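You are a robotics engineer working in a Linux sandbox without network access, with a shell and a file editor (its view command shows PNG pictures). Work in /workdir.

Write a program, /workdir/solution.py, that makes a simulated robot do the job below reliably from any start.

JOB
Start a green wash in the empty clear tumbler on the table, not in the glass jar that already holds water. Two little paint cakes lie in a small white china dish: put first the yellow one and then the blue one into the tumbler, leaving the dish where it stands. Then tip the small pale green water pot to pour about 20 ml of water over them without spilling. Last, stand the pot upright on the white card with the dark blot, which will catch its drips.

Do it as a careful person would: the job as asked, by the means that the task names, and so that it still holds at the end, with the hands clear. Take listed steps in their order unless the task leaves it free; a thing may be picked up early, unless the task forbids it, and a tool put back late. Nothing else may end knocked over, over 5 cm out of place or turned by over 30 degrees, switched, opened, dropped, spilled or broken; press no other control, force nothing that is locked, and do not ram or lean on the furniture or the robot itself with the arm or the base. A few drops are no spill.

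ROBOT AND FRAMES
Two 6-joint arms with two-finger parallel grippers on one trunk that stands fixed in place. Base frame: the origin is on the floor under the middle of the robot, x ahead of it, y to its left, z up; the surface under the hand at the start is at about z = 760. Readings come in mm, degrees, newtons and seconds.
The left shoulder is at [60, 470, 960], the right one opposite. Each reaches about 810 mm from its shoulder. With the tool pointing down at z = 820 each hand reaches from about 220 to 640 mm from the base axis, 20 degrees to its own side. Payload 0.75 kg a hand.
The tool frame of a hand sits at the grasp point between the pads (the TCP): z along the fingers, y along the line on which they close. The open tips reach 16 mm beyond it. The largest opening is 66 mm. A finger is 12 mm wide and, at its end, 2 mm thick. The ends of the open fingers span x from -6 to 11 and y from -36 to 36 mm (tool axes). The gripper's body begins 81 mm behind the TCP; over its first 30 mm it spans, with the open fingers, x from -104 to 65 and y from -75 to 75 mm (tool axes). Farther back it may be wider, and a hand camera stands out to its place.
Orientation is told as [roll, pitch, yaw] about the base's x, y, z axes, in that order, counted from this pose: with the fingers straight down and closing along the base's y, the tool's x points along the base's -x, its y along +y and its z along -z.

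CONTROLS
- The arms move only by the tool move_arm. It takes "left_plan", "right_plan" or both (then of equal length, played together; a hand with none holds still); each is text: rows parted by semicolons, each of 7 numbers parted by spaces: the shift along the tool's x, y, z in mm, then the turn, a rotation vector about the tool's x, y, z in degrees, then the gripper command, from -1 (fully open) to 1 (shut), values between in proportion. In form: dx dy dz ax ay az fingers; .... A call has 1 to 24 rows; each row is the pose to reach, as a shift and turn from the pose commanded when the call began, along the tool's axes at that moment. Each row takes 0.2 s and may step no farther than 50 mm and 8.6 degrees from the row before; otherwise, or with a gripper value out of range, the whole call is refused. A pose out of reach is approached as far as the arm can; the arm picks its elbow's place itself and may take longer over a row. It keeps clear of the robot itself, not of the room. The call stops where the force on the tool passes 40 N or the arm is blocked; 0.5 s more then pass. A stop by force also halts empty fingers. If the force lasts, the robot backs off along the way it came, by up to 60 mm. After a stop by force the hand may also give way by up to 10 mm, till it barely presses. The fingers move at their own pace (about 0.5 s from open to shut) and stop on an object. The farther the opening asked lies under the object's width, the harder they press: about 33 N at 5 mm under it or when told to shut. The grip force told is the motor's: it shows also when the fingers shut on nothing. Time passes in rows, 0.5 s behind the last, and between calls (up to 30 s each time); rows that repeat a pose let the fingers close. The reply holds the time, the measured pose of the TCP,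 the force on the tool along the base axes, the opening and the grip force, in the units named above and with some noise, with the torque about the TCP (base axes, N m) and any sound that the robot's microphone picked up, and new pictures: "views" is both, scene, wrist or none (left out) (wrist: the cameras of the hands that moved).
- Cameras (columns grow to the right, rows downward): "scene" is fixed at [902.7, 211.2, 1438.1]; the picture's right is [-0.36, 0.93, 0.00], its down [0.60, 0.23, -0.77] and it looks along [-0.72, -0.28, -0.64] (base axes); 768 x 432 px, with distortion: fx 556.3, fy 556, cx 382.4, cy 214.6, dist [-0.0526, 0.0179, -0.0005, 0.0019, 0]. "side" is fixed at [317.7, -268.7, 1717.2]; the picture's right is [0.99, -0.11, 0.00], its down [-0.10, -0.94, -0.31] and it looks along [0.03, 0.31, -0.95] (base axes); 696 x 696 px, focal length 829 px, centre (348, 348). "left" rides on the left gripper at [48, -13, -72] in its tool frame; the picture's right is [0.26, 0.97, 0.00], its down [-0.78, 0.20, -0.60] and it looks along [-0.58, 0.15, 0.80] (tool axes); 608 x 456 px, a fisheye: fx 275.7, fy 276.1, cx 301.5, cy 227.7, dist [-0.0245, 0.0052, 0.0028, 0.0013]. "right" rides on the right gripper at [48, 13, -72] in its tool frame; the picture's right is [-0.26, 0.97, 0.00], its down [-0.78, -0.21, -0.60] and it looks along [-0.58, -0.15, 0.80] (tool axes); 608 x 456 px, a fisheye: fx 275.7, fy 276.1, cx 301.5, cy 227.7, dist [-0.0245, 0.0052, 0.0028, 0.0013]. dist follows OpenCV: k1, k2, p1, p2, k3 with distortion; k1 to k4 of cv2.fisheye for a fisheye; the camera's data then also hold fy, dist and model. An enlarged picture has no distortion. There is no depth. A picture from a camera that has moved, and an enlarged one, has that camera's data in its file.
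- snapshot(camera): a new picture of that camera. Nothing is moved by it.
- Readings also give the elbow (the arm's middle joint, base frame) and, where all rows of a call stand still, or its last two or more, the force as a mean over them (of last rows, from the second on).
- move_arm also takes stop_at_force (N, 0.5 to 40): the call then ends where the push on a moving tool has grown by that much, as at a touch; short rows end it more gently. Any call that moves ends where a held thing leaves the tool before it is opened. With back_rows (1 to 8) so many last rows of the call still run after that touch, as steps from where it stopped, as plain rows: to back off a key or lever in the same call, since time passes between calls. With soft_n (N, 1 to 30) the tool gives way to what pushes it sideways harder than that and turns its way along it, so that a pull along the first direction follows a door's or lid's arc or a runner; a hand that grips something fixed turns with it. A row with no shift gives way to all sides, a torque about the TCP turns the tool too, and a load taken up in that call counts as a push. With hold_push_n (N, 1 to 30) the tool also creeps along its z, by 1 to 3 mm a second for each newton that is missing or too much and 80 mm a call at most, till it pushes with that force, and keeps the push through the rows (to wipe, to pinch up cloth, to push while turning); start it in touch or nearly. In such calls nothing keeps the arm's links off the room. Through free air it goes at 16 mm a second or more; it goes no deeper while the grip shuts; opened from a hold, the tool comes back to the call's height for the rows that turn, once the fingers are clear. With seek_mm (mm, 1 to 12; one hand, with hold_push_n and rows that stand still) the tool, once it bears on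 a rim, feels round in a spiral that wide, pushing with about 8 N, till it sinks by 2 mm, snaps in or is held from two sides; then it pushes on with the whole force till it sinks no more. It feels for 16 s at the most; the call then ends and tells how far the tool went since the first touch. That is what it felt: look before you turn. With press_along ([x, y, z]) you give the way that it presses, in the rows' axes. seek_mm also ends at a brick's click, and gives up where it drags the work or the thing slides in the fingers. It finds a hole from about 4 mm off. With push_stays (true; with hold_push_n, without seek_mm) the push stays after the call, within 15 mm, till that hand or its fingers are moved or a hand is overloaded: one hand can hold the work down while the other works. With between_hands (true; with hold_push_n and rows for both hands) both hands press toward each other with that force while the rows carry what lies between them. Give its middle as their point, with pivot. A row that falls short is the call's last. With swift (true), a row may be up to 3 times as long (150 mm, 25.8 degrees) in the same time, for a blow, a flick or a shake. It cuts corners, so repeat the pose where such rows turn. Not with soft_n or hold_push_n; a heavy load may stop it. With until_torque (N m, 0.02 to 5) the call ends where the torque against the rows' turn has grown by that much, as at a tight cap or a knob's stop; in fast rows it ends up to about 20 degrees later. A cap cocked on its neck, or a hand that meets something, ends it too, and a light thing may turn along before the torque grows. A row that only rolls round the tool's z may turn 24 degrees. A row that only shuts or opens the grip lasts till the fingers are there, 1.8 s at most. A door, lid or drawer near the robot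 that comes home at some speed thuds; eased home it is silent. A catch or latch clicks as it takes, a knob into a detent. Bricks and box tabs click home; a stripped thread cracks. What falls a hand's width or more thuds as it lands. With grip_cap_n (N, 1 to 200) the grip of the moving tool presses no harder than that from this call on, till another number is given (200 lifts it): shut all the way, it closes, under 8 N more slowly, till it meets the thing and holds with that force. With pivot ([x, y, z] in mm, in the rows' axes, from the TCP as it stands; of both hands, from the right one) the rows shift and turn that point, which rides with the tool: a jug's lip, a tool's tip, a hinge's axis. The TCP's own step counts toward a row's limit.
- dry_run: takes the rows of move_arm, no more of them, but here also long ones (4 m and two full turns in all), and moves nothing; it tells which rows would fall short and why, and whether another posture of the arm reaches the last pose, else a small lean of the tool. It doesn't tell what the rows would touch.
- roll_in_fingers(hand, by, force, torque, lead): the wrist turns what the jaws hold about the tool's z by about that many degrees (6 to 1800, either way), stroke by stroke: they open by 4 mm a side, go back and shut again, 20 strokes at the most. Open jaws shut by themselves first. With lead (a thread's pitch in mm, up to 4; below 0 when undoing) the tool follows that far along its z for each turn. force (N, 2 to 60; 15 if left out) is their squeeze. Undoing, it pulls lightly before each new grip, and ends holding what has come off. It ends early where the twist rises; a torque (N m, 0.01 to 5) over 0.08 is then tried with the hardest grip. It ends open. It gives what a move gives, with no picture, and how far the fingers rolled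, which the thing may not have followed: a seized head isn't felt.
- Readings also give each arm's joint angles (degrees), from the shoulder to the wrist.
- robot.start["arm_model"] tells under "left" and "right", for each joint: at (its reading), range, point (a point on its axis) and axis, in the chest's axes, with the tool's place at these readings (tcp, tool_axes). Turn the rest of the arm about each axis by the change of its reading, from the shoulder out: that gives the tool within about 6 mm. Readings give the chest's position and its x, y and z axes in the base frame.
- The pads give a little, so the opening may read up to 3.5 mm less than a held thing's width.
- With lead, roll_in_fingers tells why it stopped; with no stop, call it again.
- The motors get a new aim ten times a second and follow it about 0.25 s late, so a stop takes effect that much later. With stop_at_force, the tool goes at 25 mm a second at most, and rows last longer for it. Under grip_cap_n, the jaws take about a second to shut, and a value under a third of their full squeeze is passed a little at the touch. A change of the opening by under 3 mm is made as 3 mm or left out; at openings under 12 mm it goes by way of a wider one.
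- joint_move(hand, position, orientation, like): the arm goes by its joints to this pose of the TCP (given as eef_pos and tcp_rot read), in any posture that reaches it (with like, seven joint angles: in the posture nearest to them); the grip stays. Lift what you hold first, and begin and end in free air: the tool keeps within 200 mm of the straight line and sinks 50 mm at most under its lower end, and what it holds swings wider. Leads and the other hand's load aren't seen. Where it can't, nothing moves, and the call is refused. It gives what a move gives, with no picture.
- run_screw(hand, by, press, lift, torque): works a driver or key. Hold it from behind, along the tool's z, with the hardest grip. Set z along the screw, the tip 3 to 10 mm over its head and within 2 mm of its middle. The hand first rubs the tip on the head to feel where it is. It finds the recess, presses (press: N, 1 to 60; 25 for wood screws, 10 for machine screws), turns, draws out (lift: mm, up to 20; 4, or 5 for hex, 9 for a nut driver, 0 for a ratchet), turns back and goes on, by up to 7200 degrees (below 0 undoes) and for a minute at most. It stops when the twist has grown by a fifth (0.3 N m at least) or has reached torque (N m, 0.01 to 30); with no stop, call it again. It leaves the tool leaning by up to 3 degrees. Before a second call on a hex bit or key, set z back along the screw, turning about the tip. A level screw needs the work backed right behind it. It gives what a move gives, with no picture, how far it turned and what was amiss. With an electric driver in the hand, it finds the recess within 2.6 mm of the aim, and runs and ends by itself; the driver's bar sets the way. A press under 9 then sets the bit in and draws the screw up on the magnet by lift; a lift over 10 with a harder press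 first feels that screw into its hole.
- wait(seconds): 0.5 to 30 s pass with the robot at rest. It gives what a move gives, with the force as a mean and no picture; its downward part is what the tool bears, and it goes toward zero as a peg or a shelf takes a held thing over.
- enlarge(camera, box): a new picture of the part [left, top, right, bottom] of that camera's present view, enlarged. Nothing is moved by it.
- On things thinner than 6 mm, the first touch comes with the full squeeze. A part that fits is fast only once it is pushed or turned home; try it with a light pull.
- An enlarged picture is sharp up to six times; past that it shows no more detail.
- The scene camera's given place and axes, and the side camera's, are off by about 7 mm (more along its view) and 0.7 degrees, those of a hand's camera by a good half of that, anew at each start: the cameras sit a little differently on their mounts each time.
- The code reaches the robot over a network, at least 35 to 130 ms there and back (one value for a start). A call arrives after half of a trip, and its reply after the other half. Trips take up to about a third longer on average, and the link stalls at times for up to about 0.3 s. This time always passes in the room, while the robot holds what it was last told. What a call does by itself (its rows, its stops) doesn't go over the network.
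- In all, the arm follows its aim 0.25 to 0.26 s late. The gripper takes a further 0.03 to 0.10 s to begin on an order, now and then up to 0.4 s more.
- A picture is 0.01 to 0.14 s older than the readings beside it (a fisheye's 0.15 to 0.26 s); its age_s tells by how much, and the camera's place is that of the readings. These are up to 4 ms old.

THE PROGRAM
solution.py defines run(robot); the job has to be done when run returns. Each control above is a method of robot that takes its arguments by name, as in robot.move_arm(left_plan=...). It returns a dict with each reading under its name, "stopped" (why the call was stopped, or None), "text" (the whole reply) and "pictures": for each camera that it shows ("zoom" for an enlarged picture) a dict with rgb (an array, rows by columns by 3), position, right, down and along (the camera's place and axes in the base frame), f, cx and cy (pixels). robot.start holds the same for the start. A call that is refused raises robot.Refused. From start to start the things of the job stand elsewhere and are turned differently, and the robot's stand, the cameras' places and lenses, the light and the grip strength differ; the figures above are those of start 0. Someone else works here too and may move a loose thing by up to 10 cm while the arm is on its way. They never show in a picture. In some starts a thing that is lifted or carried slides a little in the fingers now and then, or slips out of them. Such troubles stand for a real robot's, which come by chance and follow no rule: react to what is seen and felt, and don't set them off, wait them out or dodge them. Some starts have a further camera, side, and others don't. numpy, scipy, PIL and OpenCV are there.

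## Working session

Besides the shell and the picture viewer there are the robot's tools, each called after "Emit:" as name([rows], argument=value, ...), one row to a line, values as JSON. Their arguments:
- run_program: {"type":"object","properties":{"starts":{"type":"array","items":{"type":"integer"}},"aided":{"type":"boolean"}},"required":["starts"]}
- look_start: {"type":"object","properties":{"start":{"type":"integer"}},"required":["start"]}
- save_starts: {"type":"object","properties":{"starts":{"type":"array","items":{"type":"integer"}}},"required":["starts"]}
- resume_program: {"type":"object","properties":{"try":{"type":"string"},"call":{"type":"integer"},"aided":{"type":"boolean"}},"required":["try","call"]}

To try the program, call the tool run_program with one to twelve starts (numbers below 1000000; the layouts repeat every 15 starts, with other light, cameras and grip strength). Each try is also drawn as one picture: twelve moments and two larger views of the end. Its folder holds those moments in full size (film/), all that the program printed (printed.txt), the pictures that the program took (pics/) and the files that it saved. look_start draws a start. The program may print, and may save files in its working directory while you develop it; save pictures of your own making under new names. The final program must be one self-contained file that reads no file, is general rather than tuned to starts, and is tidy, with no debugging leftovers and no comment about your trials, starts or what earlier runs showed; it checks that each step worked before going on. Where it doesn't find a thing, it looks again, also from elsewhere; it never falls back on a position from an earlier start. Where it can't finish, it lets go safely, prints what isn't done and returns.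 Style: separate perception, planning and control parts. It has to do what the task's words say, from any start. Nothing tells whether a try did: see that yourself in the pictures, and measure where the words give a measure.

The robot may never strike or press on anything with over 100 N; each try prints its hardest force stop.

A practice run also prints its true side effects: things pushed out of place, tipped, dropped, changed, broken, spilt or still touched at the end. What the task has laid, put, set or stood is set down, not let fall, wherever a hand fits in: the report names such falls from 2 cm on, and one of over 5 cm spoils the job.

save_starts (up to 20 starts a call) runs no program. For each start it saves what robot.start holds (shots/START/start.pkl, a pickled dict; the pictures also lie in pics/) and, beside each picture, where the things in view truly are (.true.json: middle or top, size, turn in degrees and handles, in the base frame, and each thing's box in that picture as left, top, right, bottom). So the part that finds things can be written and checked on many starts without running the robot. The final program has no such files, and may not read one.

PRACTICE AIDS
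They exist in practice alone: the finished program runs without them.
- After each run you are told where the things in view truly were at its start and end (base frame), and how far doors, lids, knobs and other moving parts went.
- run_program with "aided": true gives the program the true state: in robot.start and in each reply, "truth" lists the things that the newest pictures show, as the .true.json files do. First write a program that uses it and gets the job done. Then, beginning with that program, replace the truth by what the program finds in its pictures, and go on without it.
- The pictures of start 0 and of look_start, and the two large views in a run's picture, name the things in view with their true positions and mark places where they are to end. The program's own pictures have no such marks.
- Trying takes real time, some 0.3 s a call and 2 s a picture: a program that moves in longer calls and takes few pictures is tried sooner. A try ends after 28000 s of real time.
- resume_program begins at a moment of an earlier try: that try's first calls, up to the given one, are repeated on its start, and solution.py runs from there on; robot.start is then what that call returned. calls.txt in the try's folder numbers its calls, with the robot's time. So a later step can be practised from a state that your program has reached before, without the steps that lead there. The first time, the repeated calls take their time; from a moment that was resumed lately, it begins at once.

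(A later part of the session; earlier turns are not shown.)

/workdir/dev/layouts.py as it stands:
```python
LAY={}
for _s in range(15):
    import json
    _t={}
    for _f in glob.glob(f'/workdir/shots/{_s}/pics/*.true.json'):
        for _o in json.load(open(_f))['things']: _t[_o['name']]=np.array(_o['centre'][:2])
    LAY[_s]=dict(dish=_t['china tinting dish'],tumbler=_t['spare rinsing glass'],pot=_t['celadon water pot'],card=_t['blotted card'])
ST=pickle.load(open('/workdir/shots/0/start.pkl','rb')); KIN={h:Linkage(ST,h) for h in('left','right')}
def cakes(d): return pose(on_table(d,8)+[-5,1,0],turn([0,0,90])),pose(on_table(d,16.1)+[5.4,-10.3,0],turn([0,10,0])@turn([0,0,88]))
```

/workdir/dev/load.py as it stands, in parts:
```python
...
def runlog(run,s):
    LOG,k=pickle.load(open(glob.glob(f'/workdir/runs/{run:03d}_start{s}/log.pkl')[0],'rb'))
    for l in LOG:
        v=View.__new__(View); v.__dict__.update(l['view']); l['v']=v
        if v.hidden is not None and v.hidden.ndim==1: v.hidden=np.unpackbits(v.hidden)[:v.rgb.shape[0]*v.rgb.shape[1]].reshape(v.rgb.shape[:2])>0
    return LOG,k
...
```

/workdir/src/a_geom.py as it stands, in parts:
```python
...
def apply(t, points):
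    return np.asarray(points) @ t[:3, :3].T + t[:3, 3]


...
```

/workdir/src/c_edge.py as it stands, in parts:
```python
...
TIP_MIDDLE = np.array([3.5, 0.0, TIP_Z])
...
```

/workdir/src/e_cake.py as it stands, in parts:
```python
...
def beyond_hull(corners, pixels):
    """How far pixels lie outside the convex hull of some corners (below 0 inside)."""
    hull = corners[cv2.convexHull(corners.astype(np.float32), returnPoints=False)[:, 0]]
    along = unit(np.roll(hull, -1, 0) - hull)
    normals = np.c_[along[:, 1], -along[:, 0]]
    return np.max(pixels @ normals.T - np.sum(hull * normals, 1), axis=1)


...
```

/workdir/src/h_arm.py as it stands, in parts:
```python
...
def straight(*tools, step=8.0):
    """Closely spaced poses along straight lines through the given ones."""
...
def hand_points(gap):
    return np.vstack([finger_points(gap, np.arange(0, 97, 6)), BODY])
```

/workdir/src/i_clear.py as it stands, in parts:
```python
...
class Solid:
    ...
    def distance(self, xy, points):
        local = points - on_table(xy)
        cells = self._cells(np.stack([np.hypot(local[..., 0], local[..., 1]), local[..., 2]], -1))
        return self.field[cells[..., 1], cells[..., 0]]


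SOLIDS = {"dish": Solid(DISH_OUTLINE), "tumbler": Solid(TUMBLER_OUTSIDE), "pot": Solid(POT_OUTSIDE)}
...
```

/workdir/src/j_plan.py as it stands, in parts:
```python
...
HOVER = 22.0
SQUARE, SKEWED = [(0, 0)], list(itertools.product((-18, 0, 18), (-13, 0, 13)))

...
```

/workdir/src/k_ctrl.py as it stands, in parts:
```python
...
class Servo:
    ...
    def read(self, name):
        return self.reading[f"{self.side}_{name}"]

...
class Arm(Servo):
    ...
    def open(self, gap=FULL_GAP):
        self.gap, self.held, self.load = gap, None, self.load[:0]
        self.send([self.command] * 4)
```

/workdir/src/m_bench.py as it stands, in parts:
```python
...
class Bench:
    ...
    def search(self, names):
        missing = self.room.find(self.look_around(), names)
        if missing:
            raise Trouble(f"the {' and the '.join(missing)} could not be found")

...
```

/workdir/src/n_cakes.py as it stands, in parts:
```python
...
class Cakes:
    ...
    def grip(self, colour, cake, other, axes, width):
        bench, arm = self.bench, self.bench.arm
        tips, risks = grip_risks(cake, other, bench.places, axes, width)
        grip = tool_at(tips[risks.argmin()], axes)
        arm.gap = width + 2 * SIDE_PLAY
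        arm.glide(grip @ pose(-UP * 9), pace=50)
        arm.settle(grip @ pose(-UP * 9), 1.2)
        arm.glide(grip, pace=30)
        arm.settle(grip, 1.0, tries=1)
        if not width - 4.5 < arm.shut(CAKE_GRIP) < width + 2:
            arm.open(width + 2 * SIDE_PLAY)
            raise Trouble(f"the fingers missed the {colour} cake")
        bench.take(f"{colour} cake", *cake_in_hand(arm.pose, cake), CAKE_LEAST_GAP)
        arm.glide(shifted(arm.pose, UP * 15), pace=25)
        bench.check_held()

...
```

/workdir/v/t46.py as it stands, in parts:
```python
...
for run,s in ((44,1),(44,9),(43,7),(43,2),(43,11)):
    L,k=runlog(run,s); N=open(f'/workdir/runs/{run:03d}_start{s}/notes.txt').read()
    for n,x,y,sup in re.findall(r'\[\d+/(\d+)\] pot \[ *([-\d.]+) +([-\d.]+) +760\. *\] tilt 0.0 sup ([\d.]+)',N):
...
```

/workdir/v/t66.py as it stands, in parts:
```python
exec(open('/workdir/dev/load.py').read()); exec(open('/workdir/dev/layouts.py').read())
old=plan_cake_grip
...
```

Emit:
run_program(starts=[0,7])

```text
start 0: the program ran to its end; ended at 758 s after 387 calls; force stops 0; side effects: none; picture: runs/051_start0/film.png
truly, at the start (base frame, mm): lemon yellow cake middle [420.0, 201.0, 768.0], turned -90.0 degrees; spare rinsing glass middle [483.0, -3.0, 806.0], turned 97.0 degrees; cobalt blue cake middle [430.0, 190.0, 776.0], turned -92.0 degrees; celadon water pot middle [471.0, -132.0, 787.0], turned 164.0 degrees; blotted card middle [375.0, -214.0, 761.0], turned 96.0 degrees; china tinting dish middle [425.0, 200.0, 772.0], turned -90.0 degrees
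truly, at the end (base frame, mm): lemon yellow cake middle [421.0, 200.0, 768.0], turned -89.0 degrees; spare rinsing glass middle [487.0, 1.0, 806.0], turned 94.0 degrees; cobalt blue cake middle [496.0, -15.0, 776.0], turned 91.0 degrees; celadon water pot middle [471.0, -132.0, 787.0], turned 164.0 degrees; blotted card middle [375.0, -214.0, 761.0], turned 96.0 degrees; embosser lever middle [617.0, -410.0, 969.0], turned to -0.0 degrees (shut 0.0, open 50.0); china tinting dish middle [426.0, 199.0, 772.0], turned -89.0 degrees; watercolour block middle [582.0, 535.0, 765.0], turned -87.0 degrees
truly, parts that move: right ribbon tab turns from 0 (shut) to 50 (open) degrees: -1 at the start, -1 to -1 on the way, -1 at the end; embosser lever turns from 0 (shut) to 50 (open) degrees: -0 at the start, -0 to -0 on the way, -0 at the end; embossing die slides from 0 (shut) to 12 (open) mm: 0 at the start, 0 to 0 on the way, 0 at the end; left ribbon tab turns from 0 (shut) to 50 (open) degrees: -0 at the start, -0 to -0 on the way, -0 at the end
(18, 0) right ['shut 22.8']; (0, 13) right ['shut 15.4']; Trying again: the fingers missed the blue cake.
Trying again: the fingers missed the blue cake.
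(-18, 13) right ['shut 8.6 ', 'shut 0.0 ', 'shut 14.8']; (0, -13) right ['shut 15.2']; (18, -13) left ['shut 15.2']; Trying again: the fingers missed the blue cake.
(-18, 0) right ['shut 26.0', 'shut 14.8']; (-18, -13) left ['shut 15.2']; in

start 7: the program ran to its end; ended at 905 s after 479 calls; force stops 0; side effects: none; picture: runs/051_start7/film.png
truly, at the start (base frame, mm): lemon yellow cake middle [420.0, 201.0, 768.0], turned -90.0 degrees; spare rinsing glass middle [484.0, 50.0, 806.0], turned -140.0 degrees; cobalt blue cake middle [430.0, 190.0, 776.0], turned -92.0 degrees; celadon water pot middle [489.0, -167.0, 787.0], turned -155.0 degrees; blotted card middle [320.0, -171.0, 761.0], turned -129.0 degrees; china tinting dish middle [425.0, 200.0, 772.0], turned -90.0 degrees; trial card middle [600.0, -135.0, 761.0], turned -94.0 degrees; quill pen middle [584.0, 239.0, 763.0], turned -91.0 degrees; embosser lever middle [617.0, -410.0, 969.0], turned to -0.0 degrees (shut 0.0, open 50.0); brown pencil stub middle [596.0, 233.0, 762.0], turned -92.0 degrees; fine red brush middle [609.0, 239.0, 761.0], turned -91.0 degrees; dip pen middle [625.0, 228.0, 764.0], turned -90.0 degrees
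truly, at the end (base frame, mm): lemon yellow cake middle [419.0, 202.0, 768.0], turned -90.0 degrees; spare rinsing glass middle [484.0, 49.0, 806.0], turned -139.0 degrees; cobalt blue cake middle [484.0, 46.0, 776.0], turned 115.0 degrees; celadon water pot middle [489.0, -167.0, 787.0], turned -155.0 degrees; blotted card middle [320.0, -171.0, 761.0], turned -129.0 degrees; embosser lever middle [617.0, -410.0, 969.0], turned to -0.0 degrees (shut 0.0, open 50.0); china tinting dish middle [425.0, 200.0, 772.0], turned -90.0 degrees; watercolour block middle [582.0, 535.0, 765.0], turned -87.0 degrees
truly, parts that move: embosser lever turns from 0 (shut) to 50 (open) degrees: -0 at the start, -0 to -0 on the way, -0 at the end; right ribbon tab turns from 0 (shut) to 50 (open) degrees: -1 at the start, -1 to -1 on the way, -1 at the end; embossing die slides from 0 (shut) to 12 (open) mm: 0 at the start, 0 to 0 on the way, 0 at the end
Trying again: the fingers missed the blue cake.
Trying again: the fingers missed the blue cake.
Trying again: the fingers missed the blue cake.
Trying again: the fingers missed the blue cake.
Trying again: the fingers missed the blue cake.
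Trying again: the fingers missed the blue cake.
(18, 0) left ['shut 26.0', 'shut 26.0', 'shut 26.0', 'shut 26.0', 'shut 26.0', 'shut 26.2', 'shut 14.7']; (0, 13) left ['shut 15.4']; (-18, 13) right ['shut 23.1']; (0, -13) left ['shut 15.0']; (18, -13) left ['shut 15.2']; (-18, 0) left ['shut 14.7']; (-18, -13) left ['shut 15.2']; in
```

```bash
cd /workdir && sed -i 's/itertools.product((-18, 0, 18), (-13, 0, 13))/itertools.product((-12, 0, 12), (-13, 0, 13))/' src/j_plan.py && sed -i 's/if not width - 4.5 < arm.shut(CAKE_GRIP) < width + 2:/if not width - 4.5 < arm.shut(CAKE_GRIP) < width + 3:/' src/n_cakes.py; cat > v/t67.py <<'E'
exec(open('/workdir/dev/load.py').read()); exec(open('/workdir/dev/layouts.py').read())
import re
run,s=int(sys.argv[1]),int(sys.argv[2]); L,k=runlog(run,s); N=open(f'runs/{run:03d}_start{s}/notes.txt').read()
T=np.array(re.search(r"'tumbler': array\(\[(.*?)\]",N)[1].split(','),float); prev={}; out=[]
for i,m in enumerate(k['moves']):
    if m['side'] in prev:
        c=[(SOLIDS['tumbler'].distance(T,apply(t,hand_points(m['gap']))).min()) for t in straight(prev[m['side']],m['pose'],step=6)]
        if min(c)<8: out.append((i+1,m['side'][0],round(min(c),1),round(c[-1],1),m['gap'],apply(m['pose'],TIP_MIDDLE).round().tolist()))
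    prev[m['side']]=m['pose']
for o in out[:int(sys.argv[3])]: print(str(o).replace('np.float32','').replace('np.float64',''))
E
python3 v/t67.py 51 0 14; grep -E "rim dark|MOVED" runs/051_start0/notes.txt | head -3
```

```text
(89, 'r', (7.6), (7.6), 14.8, [379.0, 10.0, 772.0])
(90, 'r', (6.8), (6.8), 14.8, [380.0, 11.0, 772.0])
(91, 'r', (5.9), (5.9), 14.8, [382.0, 12.0, 771.0])
(92, 'r', (5.6), (5.6), 36.8, [383.0, 13.0, 771.0])
(93, 'r', (5.6), (47.0), 36.8, [382.0, 13.0, 877.0])
(129, 'r', (5.5), (5.5), 0.0, [391.0, 11.0, 770.0])
(130, 'r', (5.0), (5.0), 24.0, [390.0, 11.0, 769.0])
(131, 'r', (5.0), (5.1), 24.0, [390.0, 11.0, 769.0])
(132, 'r', (5.1), (46.4), 24.0, [391.0, 2.0, 883.0])
(179, 'r', (7.3), (7.3), 15.2, [412.0, 75.0, 772.0])
(180, 'r', (7.3), (7.3), 37.2, [412.0, 75.0, 772.0])
(181, 'r', (7.3), (51.8), 37.2, [412.0, 75.0, 878.0])
(227, 'l', (3.8), (3.8), 32.2, [389.0, 40.0, 760.0])
(228, 'l', (3.8), (5.8), 32.2, [390.0, 39.0, 761.0])
[277/169] rim dark_line [485.08  -1.95] 38.75 0.97
[279/170] rim dark_line [485.06  -1.92] 38.75 0.88
[287/171] rim dark_line [485.17  -1.98] 38.95 0.74
```

```bash
cd /workdir && ls && wc -l src/*.py && cat mk.sh
```

```text
__pycache__
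dev
mk.sh
mont.py
old
pics
runs
shots
solution.py
src
start0
tab.py
v
   130 src/a_geom.py
   283 src/b_view.py
   103 src/c_edge.py
   172 src/d_things.py
   104 src/e_cake.py
   165 src/f_pot.py
    97 src/g_room.py
   128 src/h_arm.py
   109 src/i_clear.py
   263 src/j_plan.py
   224 src/k_ctrl.py
   213 src/m_bench.py
   191 src/n_cakes.py
   236 src/o_pot.py
    24 src/p_run.py
  2442 total
#!/bin/bash
cd /workdir; cat "$@" > solution.py
```

```bash
cd /workdir && cat src/a_geom.py src/b_view.py src/c_edge.py
```

```text
"""Start a green wash: two paint cakes into the tumbler, 20 ml of water over them, pot onto the card.

Parts: geometry, perception (table map, things, water level), planning (arm model,
grasps, release, pour), control (soft-jointed arms) and the job itself.
Units are millimetres and degrees; poses are 4 x 4 matrices in the base frame.
"""
import collections
import copy
import itertools

import cv2
import numpy as np
from scipy.optimize import least_squares
from scipy.spatial.transform import Rotation

# ======================================================================================
# Geometry
# ======================================================================================

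TABLE_Z = 760.0
UP = np.array([0.0, 0.0, 1.0])
TOOL_DOWN = np.diag([-1.0, 1.0, -1.0])


class Trouble(Exception):
    """A step of the job cannot be done."""


class Unseen(Trouble):
    """A thing is not made out where it was looked for."""

    def __init__(self, name):
        super().__init__(f"the {name} is not made out")
        self.name = name


def unit(v):
    v = np.asarray(v, float)
    return v / (np.linalg.norm(v, axis=-1, keepdims=True) + 1e-12)


def softened(errors, scale):
    """Errors for a least-squares fit, in which those far over the scale count for little."""
    return scale * np.sign(errors) * np.sqrt(np.log1p((errors / scale) ** 2))


def turn(vector):
    """Rotation matrix of a rotation vector in degrees."""
    return cv2.Rodrigues(np.radians(np.asarray(vector, float)))[0]


def turn_of(matrix):
    """Rotation vector in degrees of a rotation matrix."""
    return np.degrees(Rotation.from_matrix(matrix).as_rotvec())


def pose(position, matrix=np.eye(3)):
    out = np.eye(4)
    out[:3, :3], out[:3, 3] = matrix, position
    return out


def inverse(t):
    return pose(-t[:3, :3].T @ t[:3, 3], t[:3, :3].T)


def apply(t, points):
    return np.asarray(points) @ t[:3, :3].T + t[:3, 3]


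def nudged(t, change):
    """The pose shifted by change[:3] and turned in place by change[3:], along base axes."""
    return pose(t[:3, 3] + change[:3], turn(change[3:]) @ t[:3, :3])


def shifted(t, shift):
    return pose(t[:3, 3] + shift, t[:3, :3])


def blend(a, b, part):
    return pose(a[:3, 3] + part * (b[:3, 3] - a[:3, 3]),
                a[:3, :3] @ turn(part * turn_of(a[:3, :3].T @ b[:3, :3])))


def pose_gap(a, b):
    """Distance and angle between two poses."""
    return np.linalg.norm(a[:3, 3] - b[:3, 3]), np.linalg.norm(turn_of(a[:3, :3].T @ b[:3, :3]))


def nearest_rotation(matrix):
    u, _, vt = np.linalg.svd(np.asarray(matrix, float))
    return u @ vt


def heading(azimuth):
    a = np.radians(azimuth)
    return np.array([np.cos(a), np.sin(a), 0.0])


def azimuth_of(v):
    return np.degrees(np.arctan2(v[1], v[0]))


def angle_between(a, b):
    return np.degrees(np.arccos(np.clip(unit(a) @ unit(b), -1, 1)))


def tilt_of(thing):
    return angle_between(thing[:3, 2], UP)


def swing_to(a, b):
    """The least rotation that turns one direction into another."""
    return turn(unit(np.cross(a, b)) * angle_between(a, b))


def slanted(azimuth, slant, spin=0.0):
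    """Tool axes: fingers down, leaning out toward the azimuth, spun about themselves."""
    return turn(UP * azimuth) @ turn([0, -slant, 0]) @ TOOL_DOWN @ turn(UP * spin)


def circle(radius, z=0.0, count=72):
    a = np.arange(count) * 2 * np.pi / count
    return np.c_[radius * np.cos(a), radius * np.sin(a), np.full(count, z)]


def on_table(xy, height=0.0):
    return np.array([xy[0], xy[1], TABLE_Z + height])


# ======================================================================================
# Perception: cameras and the map of the table
# ======================================================================================

WOOD = np.array([175.0, 130.0, 90.0])


def blur(image, sigma):
    return cv2.GaussianBlur(np.asarray(image, np.float32), (0, 0), sigma)


def sample(image, pixels):
    """Bilinear values of an image at pixels given as an array [rows, columns, 2]."""
    return cv2.remap(image, np.asarray(pixels, np.float32), None, cv2.INTER_LINEAR,
                     borderMode=cv2.BORDER_REPLICATE)


class View:
    """A picture with its lens and the pose of its camera, as told and as corrected."""

    def __init__(self, reply, camera):
        picture = reply["pictures"][camera]
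        self.camera, self.rgb = camera, np.asarray(picture["rgb"])
        axes = nearest_rotation(np.array([picture["right"], picture["down"], picture["along"]]).T)
        self.told = pose(picture["position"], axes)
        self.pose = self.told.copy()
        self.focal = np.array([picture["f"], picture.get("fy", picture["f"])], float)
        self.model = picture.get("model")
        self.centre = np.array([picture["cx"], picture["cy"]], float) - 0.5
        self.dist = np.asarray(picture.get("dist", np.zeros(5)), float)
        self.size = np.array(self.rgb.shape[1::-1])
        self.gain = np.ones(3)
        self.hidden = None

    @property
    def eye(self):
        return self.pose[:3, 3]

    def _spread(self, angle):
        k, a2 = self.dist, angle * angle
        return 1 + a2 * (k[0] + a2 * (k[1] + a2 * (k[2] + a2 * k[3])))

    def project_local(self, points):
        """Pixels of points given in the camera's own axes."""
        x, y, z = np.moveaxis(points, -1, 0)
        if self.model == "fisheye":
            r = np.hypot(x, y) + 1e-9
            angle = np.minimum(np.arctan2(r, z), 1.8)
            scale = angle * self._spread(angle) / r
            a, b = x * scale, y * scale
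        else:
            z = np.maximum(z, 1e-3)
            a, b = x / z, y / z
            if self.model == "radial":
                k, r2 = self.dist, np.minimum(a * a + b * b, 2.0)
                g = 1 + r2 * (k[0] + r2 * (k[1] + r2 * k[4]))
                a, b = (a * g + 2 * k[2] * a * b + k[3] * (r2 + 2 * a * a),
                        b * g + k[2] * (r2 + 2 * b * b) + 2 * k[3] * a * b)
        return np.stack([a, b], -1) * self.focal + self.centre

    def project(self, points):
        return self.project_local((np.asarray(points) - self.eye) @ self.pose[:3, :3])

    def rays(self, pixels):
        """Unit directions in the base frame of a list of pixels."""
        flat = (np.asarray(pixels, float).reshape(-1, 2) - self.centre) / self.focal
        if self.model == "fisheye":
            r = np.linalg.norm(flat, axis=1) + 1e-12
            angle = r
            for _ in range(8):
                angle = r / self._spread(angle)
            local = np.c_[flat * (np.sin(angle) / r)[:, None], np.cos(angle)]
        else:
            if self.model == "radial":
                flat = cv2.undistortPoints(flat[:, None], np.eye(3), self.dist)[:, 0]
            local = unit(np.c_[flat, np.ones(len(flat))])
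        return local @ self.pose[:3, :3].T

    def on_plane(self, pixels, z):
        rays = self.rays(pixels)
        return self.eye + rays * ((z - self.eye[2]) / np.minimum(rays[:, 2], -1e-3))[:, None]

    def shows(self, pixels, margin=2):
        """Which pixels lie inside the picture and aren't covered by the camera's own hand."""
        ok = np.all((pixels >= margin) & (pixels <= self.size - 1 - margin), axis=-1)
        if self.model == "fisheye":
            ok &= np.linalg.norm(pixels - self.centre, axis=-1) < 0.48 * self.size[0]
        if self.hidden is not None:
            at = np.clip(np.round(pixels), 0, self.size - 1).astype(int)
            ok &= ~self.hidden[at[..., 1], at[..., 0]]
        return ok

    def mm_per_pixel(self, point):
        return np.linalg.norm(np.asarray(point) - self.eye, axis=-1) / self.focal[0]

    def colours(self, sigma=0.7):
        """The picture with its colour cast and brightness evened out."""
        return blur(self.rgb, sigma) * self.gain.astype(np.float32)

    def balance(self):
        """Takes the wood of the table as the reference for colour."""
        pixels = self.project(TOP.grid(TABLE_Z)[100:500:8, 200:-200:8])
        seen = sample(self.rgb, pixels)[self.shows(pixels)].astype(float)
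        wood = seen[(seen[:, 0] > 45) & (seen[:, 0] > 1.25 * seen[:, 2]) & (seen[:, 0] > 1.08 * seen[:, 1])]
        if len(wood) > 50:
            self.gain = WOOD / np.median(wood, axis=0)


class Sheet:
    """A level grid of points over the table, on which pictures are laid out flat."""

    def __init__(self, low, high, step=1.0):
        self.low, self.step = np.array(low, float), step
        self.shape = tuple(np.round((np.array(high) - self.low) / step).astype(int))
        self.xy = self.low + step * np.stack(np.indices(self.shape), -1)

    def away(self, xy):
        return np.linalg.norm(self.xy - xy, axis=-1)

    def peak(self, values):
        return self.xy.reshape(-1, 2)[values.argmax()]

    def grid(self, z):
        return np.concatenate([self.xy, np.full(self.shape + (1,), z)], -1)

    def lay(self, view, image, z):
        """The image seen on the plane at height z, and where it is seen at all."""
        pixels = view.project(self.grid(z))
        return sample(image, pixels), view.shows(pixels)


TOP = Sheet([150, -560], [850, 700])
PATCH = 24


def grain(view):
    """The wood grain that a view shows, laid flat, and a weight for each point of it."""
    r, g, b = np.moveaxis(view.colours(2), -1, 0)
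    wood = ((r > 50) & (r > 1.25 * b) & (r > 1.05 * g)).astype(np.uint8)
    wood = cv2.morphologyEx(wood, cv2.MORPH_CLOSE, np.ones((5, 5)))
    flat, seen = TOP.lay(view, np.dstack([view.rgb.mean(2), wood]).astype(np.float32), TABLE_Z)
    away = np.linalg.norm(TOP.grid(TABLE_Z) - view.eye, axis=-1)
    coarse = away ** 2 / (view.focal[0] * max(view.eye[2] - TABLE_Z, 1.0))
    seen &= (flat[..., 1] > 0.5) & (coarse < (3.5 if view.model == "fisheye" else 9.0))
    valid = cv2.erode(seen.astype(np.uint8), np.ones((5, 5))).astype(np.float32)
    grey = np.log(flat[..., 0] + 10) * valid
    near, wide = blur(valid, 1.2) + 1e-4, blur(valid, 5) + 1e-4
    detail = (blur(grey, 1.2) / near - blur(grey, 5) / wide) * valid
    detail /= np.sqrt(blur(detail ** 2, 5) / wide + 1e-4)
    return detail, (valid / np.maximum(coarse, 0.8) ** 2).astype(np.float32)


def match_grain(first, second, search, step):
    """Pairs of table points (in the first, in the second) that show the same grain."""
    cover = [cv2.blur((g[1] > 0).astype(np.float32), (2 * PATCH, 2 * PATCH))[::step, ::step]
             for g in (first, second)]
    reach = PATCH + search
    a, b = np.pad(first[0], PATCH), np.pad(second[0], reach)
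    pairs = []
    for i, j in np.argwhere((cover[0] > 0.8) & (cover[1] > 0.7)) * step:
        score = cv2.matchTemplate(b[i:i + 2 * reach + 1, j:j + 2 * reach + 1],
                                  a[i:i + 2 * PATCH + 1, j:j + 2 * PATCH + 1], cv2.TM_CCOEFF_NORMED)
        _, best, _, (v, u) = cv2.minMaxLoc(score)
        if best > 0.35 and 0 < min(u, v) and max(u, v) < 2 * search:
            pairs.append([i, j, i - search + u + peak_offset(score[u - 1:u + 2, v]),
                          j - search + v + peak_offset(score[u, v - 1:v + 2])])
    pairs = np.array(pairs).reshape(-1, 4)
    return pairs[:, :2] + TOP.low, pairs[:, 2:] + TOP.low


def peak_offset(three):
    """Where the top of a parabola through three values lies, from the middle one."""
    before, middle, after = three
    return (after - before) / (2 * (2 * middle - before - after) + 1e-9)


def rays_to(camera, xy):
    return unit((np.c_[xy, np.full(len(xy), TABLE_Z)] - camera[:3, 3]) @ camera[:3, :3])


def table_hits(cameras, rays):
    """Where rays (in camera axes) meet the table; one camera for all rays, or one for each."""
    rays = np.einsum("...ij,...j->...i", cameras[..., :3, :3], rays)
    return cameras[..., :2, 3] + rays[:, :2] * ((TABLE_Z - cameras[..., 2, 3]) / rays[:, 2])[:, None]


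class TableMap:
    """The grain of the table top. A camera that sees some of it can be located on it."""

    def __init__(self, views=()):
        self.total = np.zeros(TOP.shape, np.float32)
        self.weight = np.zeros(TOP.shape, np.float32)
        for view in views:
            self.add(view)

    def add(self, view):
        detail, weight = grain(view)
        self.total += detail * weight
        self.weight += weight

    def rescale(self, xy, factor):
        """Stretches the map about a point of the table."""
        warp = np.c_[factor * np.eye(2), (1 - factor) * (xy - TOP.low)[::-1]]
        self.total, self.weight = (cv2.warpAffine(layer, warp, TOP.shape[::-1]) for layer in (self.total, self.weight))

    def locate(self, view, search=30, tolerance=1.0):
        """Corrects the view's pose. Returns whether the grain settled it."""
        known = (self.total / (self.weight + 1e-6), self.weight)
        guess, change = view.pose, np.zeros(6)
        slack = np.array([15, 15, 15, 5, 5, 5.0])
        for reach, step in ((search, 20), (7, 24), (4, 16)):
            here, there = match_grain(grain(view), known, reach, step)
            if len(here) >= 10 and reach == search:
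                agree = cv2.findHomography(here, there, cv2.RANSAC, 2.5)[1][:, 0] > 0
                here, there = here[agree], there[agree]
            if len(here) < 10:
                view.pose = guess
                return False
            rays = rays_to(view.pose, here)
            fit = least_squares(
                lambda x: np.r_[(table_hits(nudged(guess, x), rays) - there).ravel(), x / slack],
                change, loss="cauchy", f_scale=tolerance / 2)
            change = fit.x
            view.pose = nudged(guess, change)
        good = np.linalg.norm(fit.fun[:-6].reshape(-1, 2), axis=1) < tolerance
        spread = np.sqrt(np.diag(np.linalg.inv(fit.jac.T @ fit.jac)))
        if good.sum() >= 25 and good.mean() > 0.5 and spread[3:].max() < 1.0:
            return True
        view.pose = guess
        return False


def adjust_views(views, by_hand):
    """Moves the cameras till all views agree on the grain. One hand's views share most of their error."""
    owner = [next((n for n, own in enumerate(by_hand) if view in own), None) for view in views]
    shared = 9 * len(by_hand)
    slack = np.r_[np.tile([5, 5, 5, 5, 5, 5, 3, 3, 3], len(by_hand)),
                  np.ravel([[8] * 3 + [0.7] * 3 if n is None else [1.2] * 3 + [0.5] * 3 for n in owner])]
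    told_height = np.mean([view.told[2, 3] for view in views]) - TABLE_Z

    def cameras(x):
        out = []
        for view, n, own in zip(views, owner, x[shared:].reshape(-1, 6)):
            common = np.zeros(9) if n is None else x[9 * n:9 * n + 9]
            out.append(nudged(shifted(view.told @ pose(common[3:6], turn(common[6:])), common[:3]), own))
        return np.array(out)

    x = np.zeros(len(slack))
    for search, softness in ((10, 3.0), (4, 0.5)):
        grains, links = [grain(view) for view in views], []
        for i, j in zip(*np.triu_indices(len(views), 1)):
            here, there = match_grain(grains[i], grains[j], search, 40)
            links.append(np.c_[np.tile([i, j], (len(here), 1)),
                               rays_to(views[i].pose, here), rays_to(views[j].pose, there)])
        links = np.vstack(links)
        first, second = links[:, :2].astype(int).T

        def misfit(x):
            at = cameras(x)
            gaps = (table_hits(at[first], links[:, 2:5]) - table_hits(at[second], links[:, 5:])).ravel()
            gaps *= told_height / (at[:, 2, 3].mean() - TABLE_Z)
            return np.r_[2 * softened(gaps, softness), x / slack]

        x = least_squares(misfit, x, x_scale=slack, max_nfev=20).x
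        for view, camera in zip(views, cameras(x)):
            view.pose = camera


def map_table(fixed, by_hand):
    """Returns the map made of the fixed cameras' and the hands' views, and the views that fit it."""
    views = fixed + [view for own in by_hand for view in own]
    for seed in views:
        placed, draft = [seed], TableMap([seed])
        for view in views * 2:
            if view not in placed and draft.locate(view, search=70, tolerance=3.0):
                draft.add(view)
                placed.append(view)
        if len(placed) >= 3:
            adjust_views(placed, by_hand)
            return TableMap(placed), placed
    raise Trouble("the cameras' views of the table could not be matched")


# ======================================================================================
# Perception: edges, and the hand's own fingers
# ======================================================================================

TIP_Z = 16.0
FULL_GAP = 66.0
TIP_MIDDLE = np.array([3.5, 0.0, TIP_Z])


def normals_of(curve):
    """Unit normals of a closed curve of pixels, pointing outward."""
    along = unit(np.roll(curve, -1, 0) - np.roll(curve, 1, 0))
    normals = np.c_[along[:, 1], -along[:, 0]]
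    return normals * np.sign(np.sum(normals * (curve - curve.mean(0))))


def profiles(image, points, normals, reach):
    """The image along each normal, every half pixel, and the offsets of these samples."""
    offsets = np.arange(-np.ceil(reach) - 1, np.ceil(reach) + 1.1, 0.5)
    return sample(image, points[:, None] + offsets[:, None] * normals[:, None]), offsets


def strongest(response, offsets):
    """Offset and height of the top of each row."""
    rows, top = np.arange(len(response)), 1 + response[:, 1:-1].argmax(1)
    fine = np.clip(peak_offset([response[rows, top + k] for k in (-1, 0, 1)]), -1, 1)
    return offsets[top] + 0.5 * fine, response[rows, top]


def find_steps(image, points, normals, reach):
    """Where along each normal the image rises most steeply: the pixels and the rise per pixel."""
    values, offsets = profiles(image, points, normals, reach)
    offset, rise = strongest(values[:, 2:] - values[:, :-2], offsets[1:-1])
    return points + offset[:, None] * normals, rise


def finger_corners(gap, back):
    """Corners of the cross sections of the finger on the +y side, at distances back from its end.

    Shape [distances, 4, 3] in the tool frame: -x inside, +x inside, +x outside, -x outside.
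    """
    d = np.asarray(back, float)
    low, high = -1.2 - 0.39 * np.minimum(d, 66), 8.2 + 0.205 * d + np.clip(d - 50, 0, 9)
    inside, outside = gap / 2 + 0.105 * d, gap / 2 + np.minimum(1.8 + 0.46 * d, 25.0)
    return np.stack([np.c_[x, y, TIP_Z - d] for x, y in
                     ((low, inside), (high, inside), (high, outside), (low, outside))], 1)


def fingertip_outline(gap):
    """Points along the fingertips' outline as the hand camera sees it, and the way that it runs."""
    corners = finger_corners(gap, np.linspace(0, 24, 9))
    end = corners[0, 0] + np.linspace(0.2, 0.8, 5)[:, None] * (corners[0, 1] - corners[0, 0])
    edges = corners[:0:-1, 0], end, corners[1:, 2]
    points = np.vstack(edges)
    along = np.vstack([np.gradient(edge, axis=0) for edge in edges])
    mirror = np.array([1, -1, 1])
    return np.vstack([points, points * mirror]), np.vstack([along, -along * mirror])


def calibrate_mount(views, mount):
    """The hand camera's true pose in the tool frame, from its views of the open fingers."""
    grey = blur(np.mean([view.rgb.mean(2) for view in views], axis=0), 0.6)
    points, along = fingertip_outline(FULL_GAP)

    def outline(shift):
        return views[0].project_local((points - shift - mount[:3, 3]) @ mount[:3, :3])

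    along = unit(outline(-0.01 * along) - outline(0))
    normals = np.c_[along[:, 1], -along[:, 0]]
    trials = (np.indices((19, 19, 19)).reshape(3, -1).T - 9) * 1.5
    pixels, level = outline(trials[:, None]), np.log(grey + 15)
    contrast = np.minimum(sample(level, pixels + 2 * normals) - sample(level, pixels - 2 * normals), 1.0)
    shift = trials[contrast.sum(1).argmax()]
    for reach in (5, 2):
        found, _ = find_steps(grey, outline(shift), normals, reach)
        fit = least_squares(lambda x: np.sum((outline(x) - found) * normals, 1), shift, loss="cauchy", f_scale=0.4)
        shift = fit.x
    if np.median(np.abs(fit.fun)) > 0.8:
        raise Trouble("the fingers were not made out in the hand camera")
    return shifted(mount, shift)


def hand_shadow(view, tool, gap):
    """Mask of the pixels that the fingers and the gripper's body cover in a hand camera's view."""
    sections = finger_corners(gap, np.arange(0, 81, 5))
    pieces = [np.vstack(pair) * side for pair in zip(sections, sections[1:]) for side in ([1, 1, 1], [1, -1, 1])]
    pieces += [np.array([[x, y + dy, z] for x, z in ((-15, -62), (-90, -62), (-15, -78)) for dy in (0, 10)])
               for y in range(-80, 80, 10)]
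    return shadow(view, tool, pieces)


def shadow(view, frame, pieces):
    """Mask of the pixels covered by convex pieces, each given by points in the frame."""
    mask = np.zeros(view.rgb.shape[:2], np.uint8)
    for piece in pieces:
        local = apply(inverse(view.pose) @ frame, piece)
        if local[:, 2].min() > 1:
            pixels = np.clip(view.project_local(local), -5000, 5000)
            cv2.fillConvexPoly(mask, cv2.convexHull(np.round(pixels).astype(np.int32)), 1)
    width = 2 * int(0.008 * view.focal[0]) + 1
    return cv2.dilate(mask, np.ones((width, width))) > 0
```

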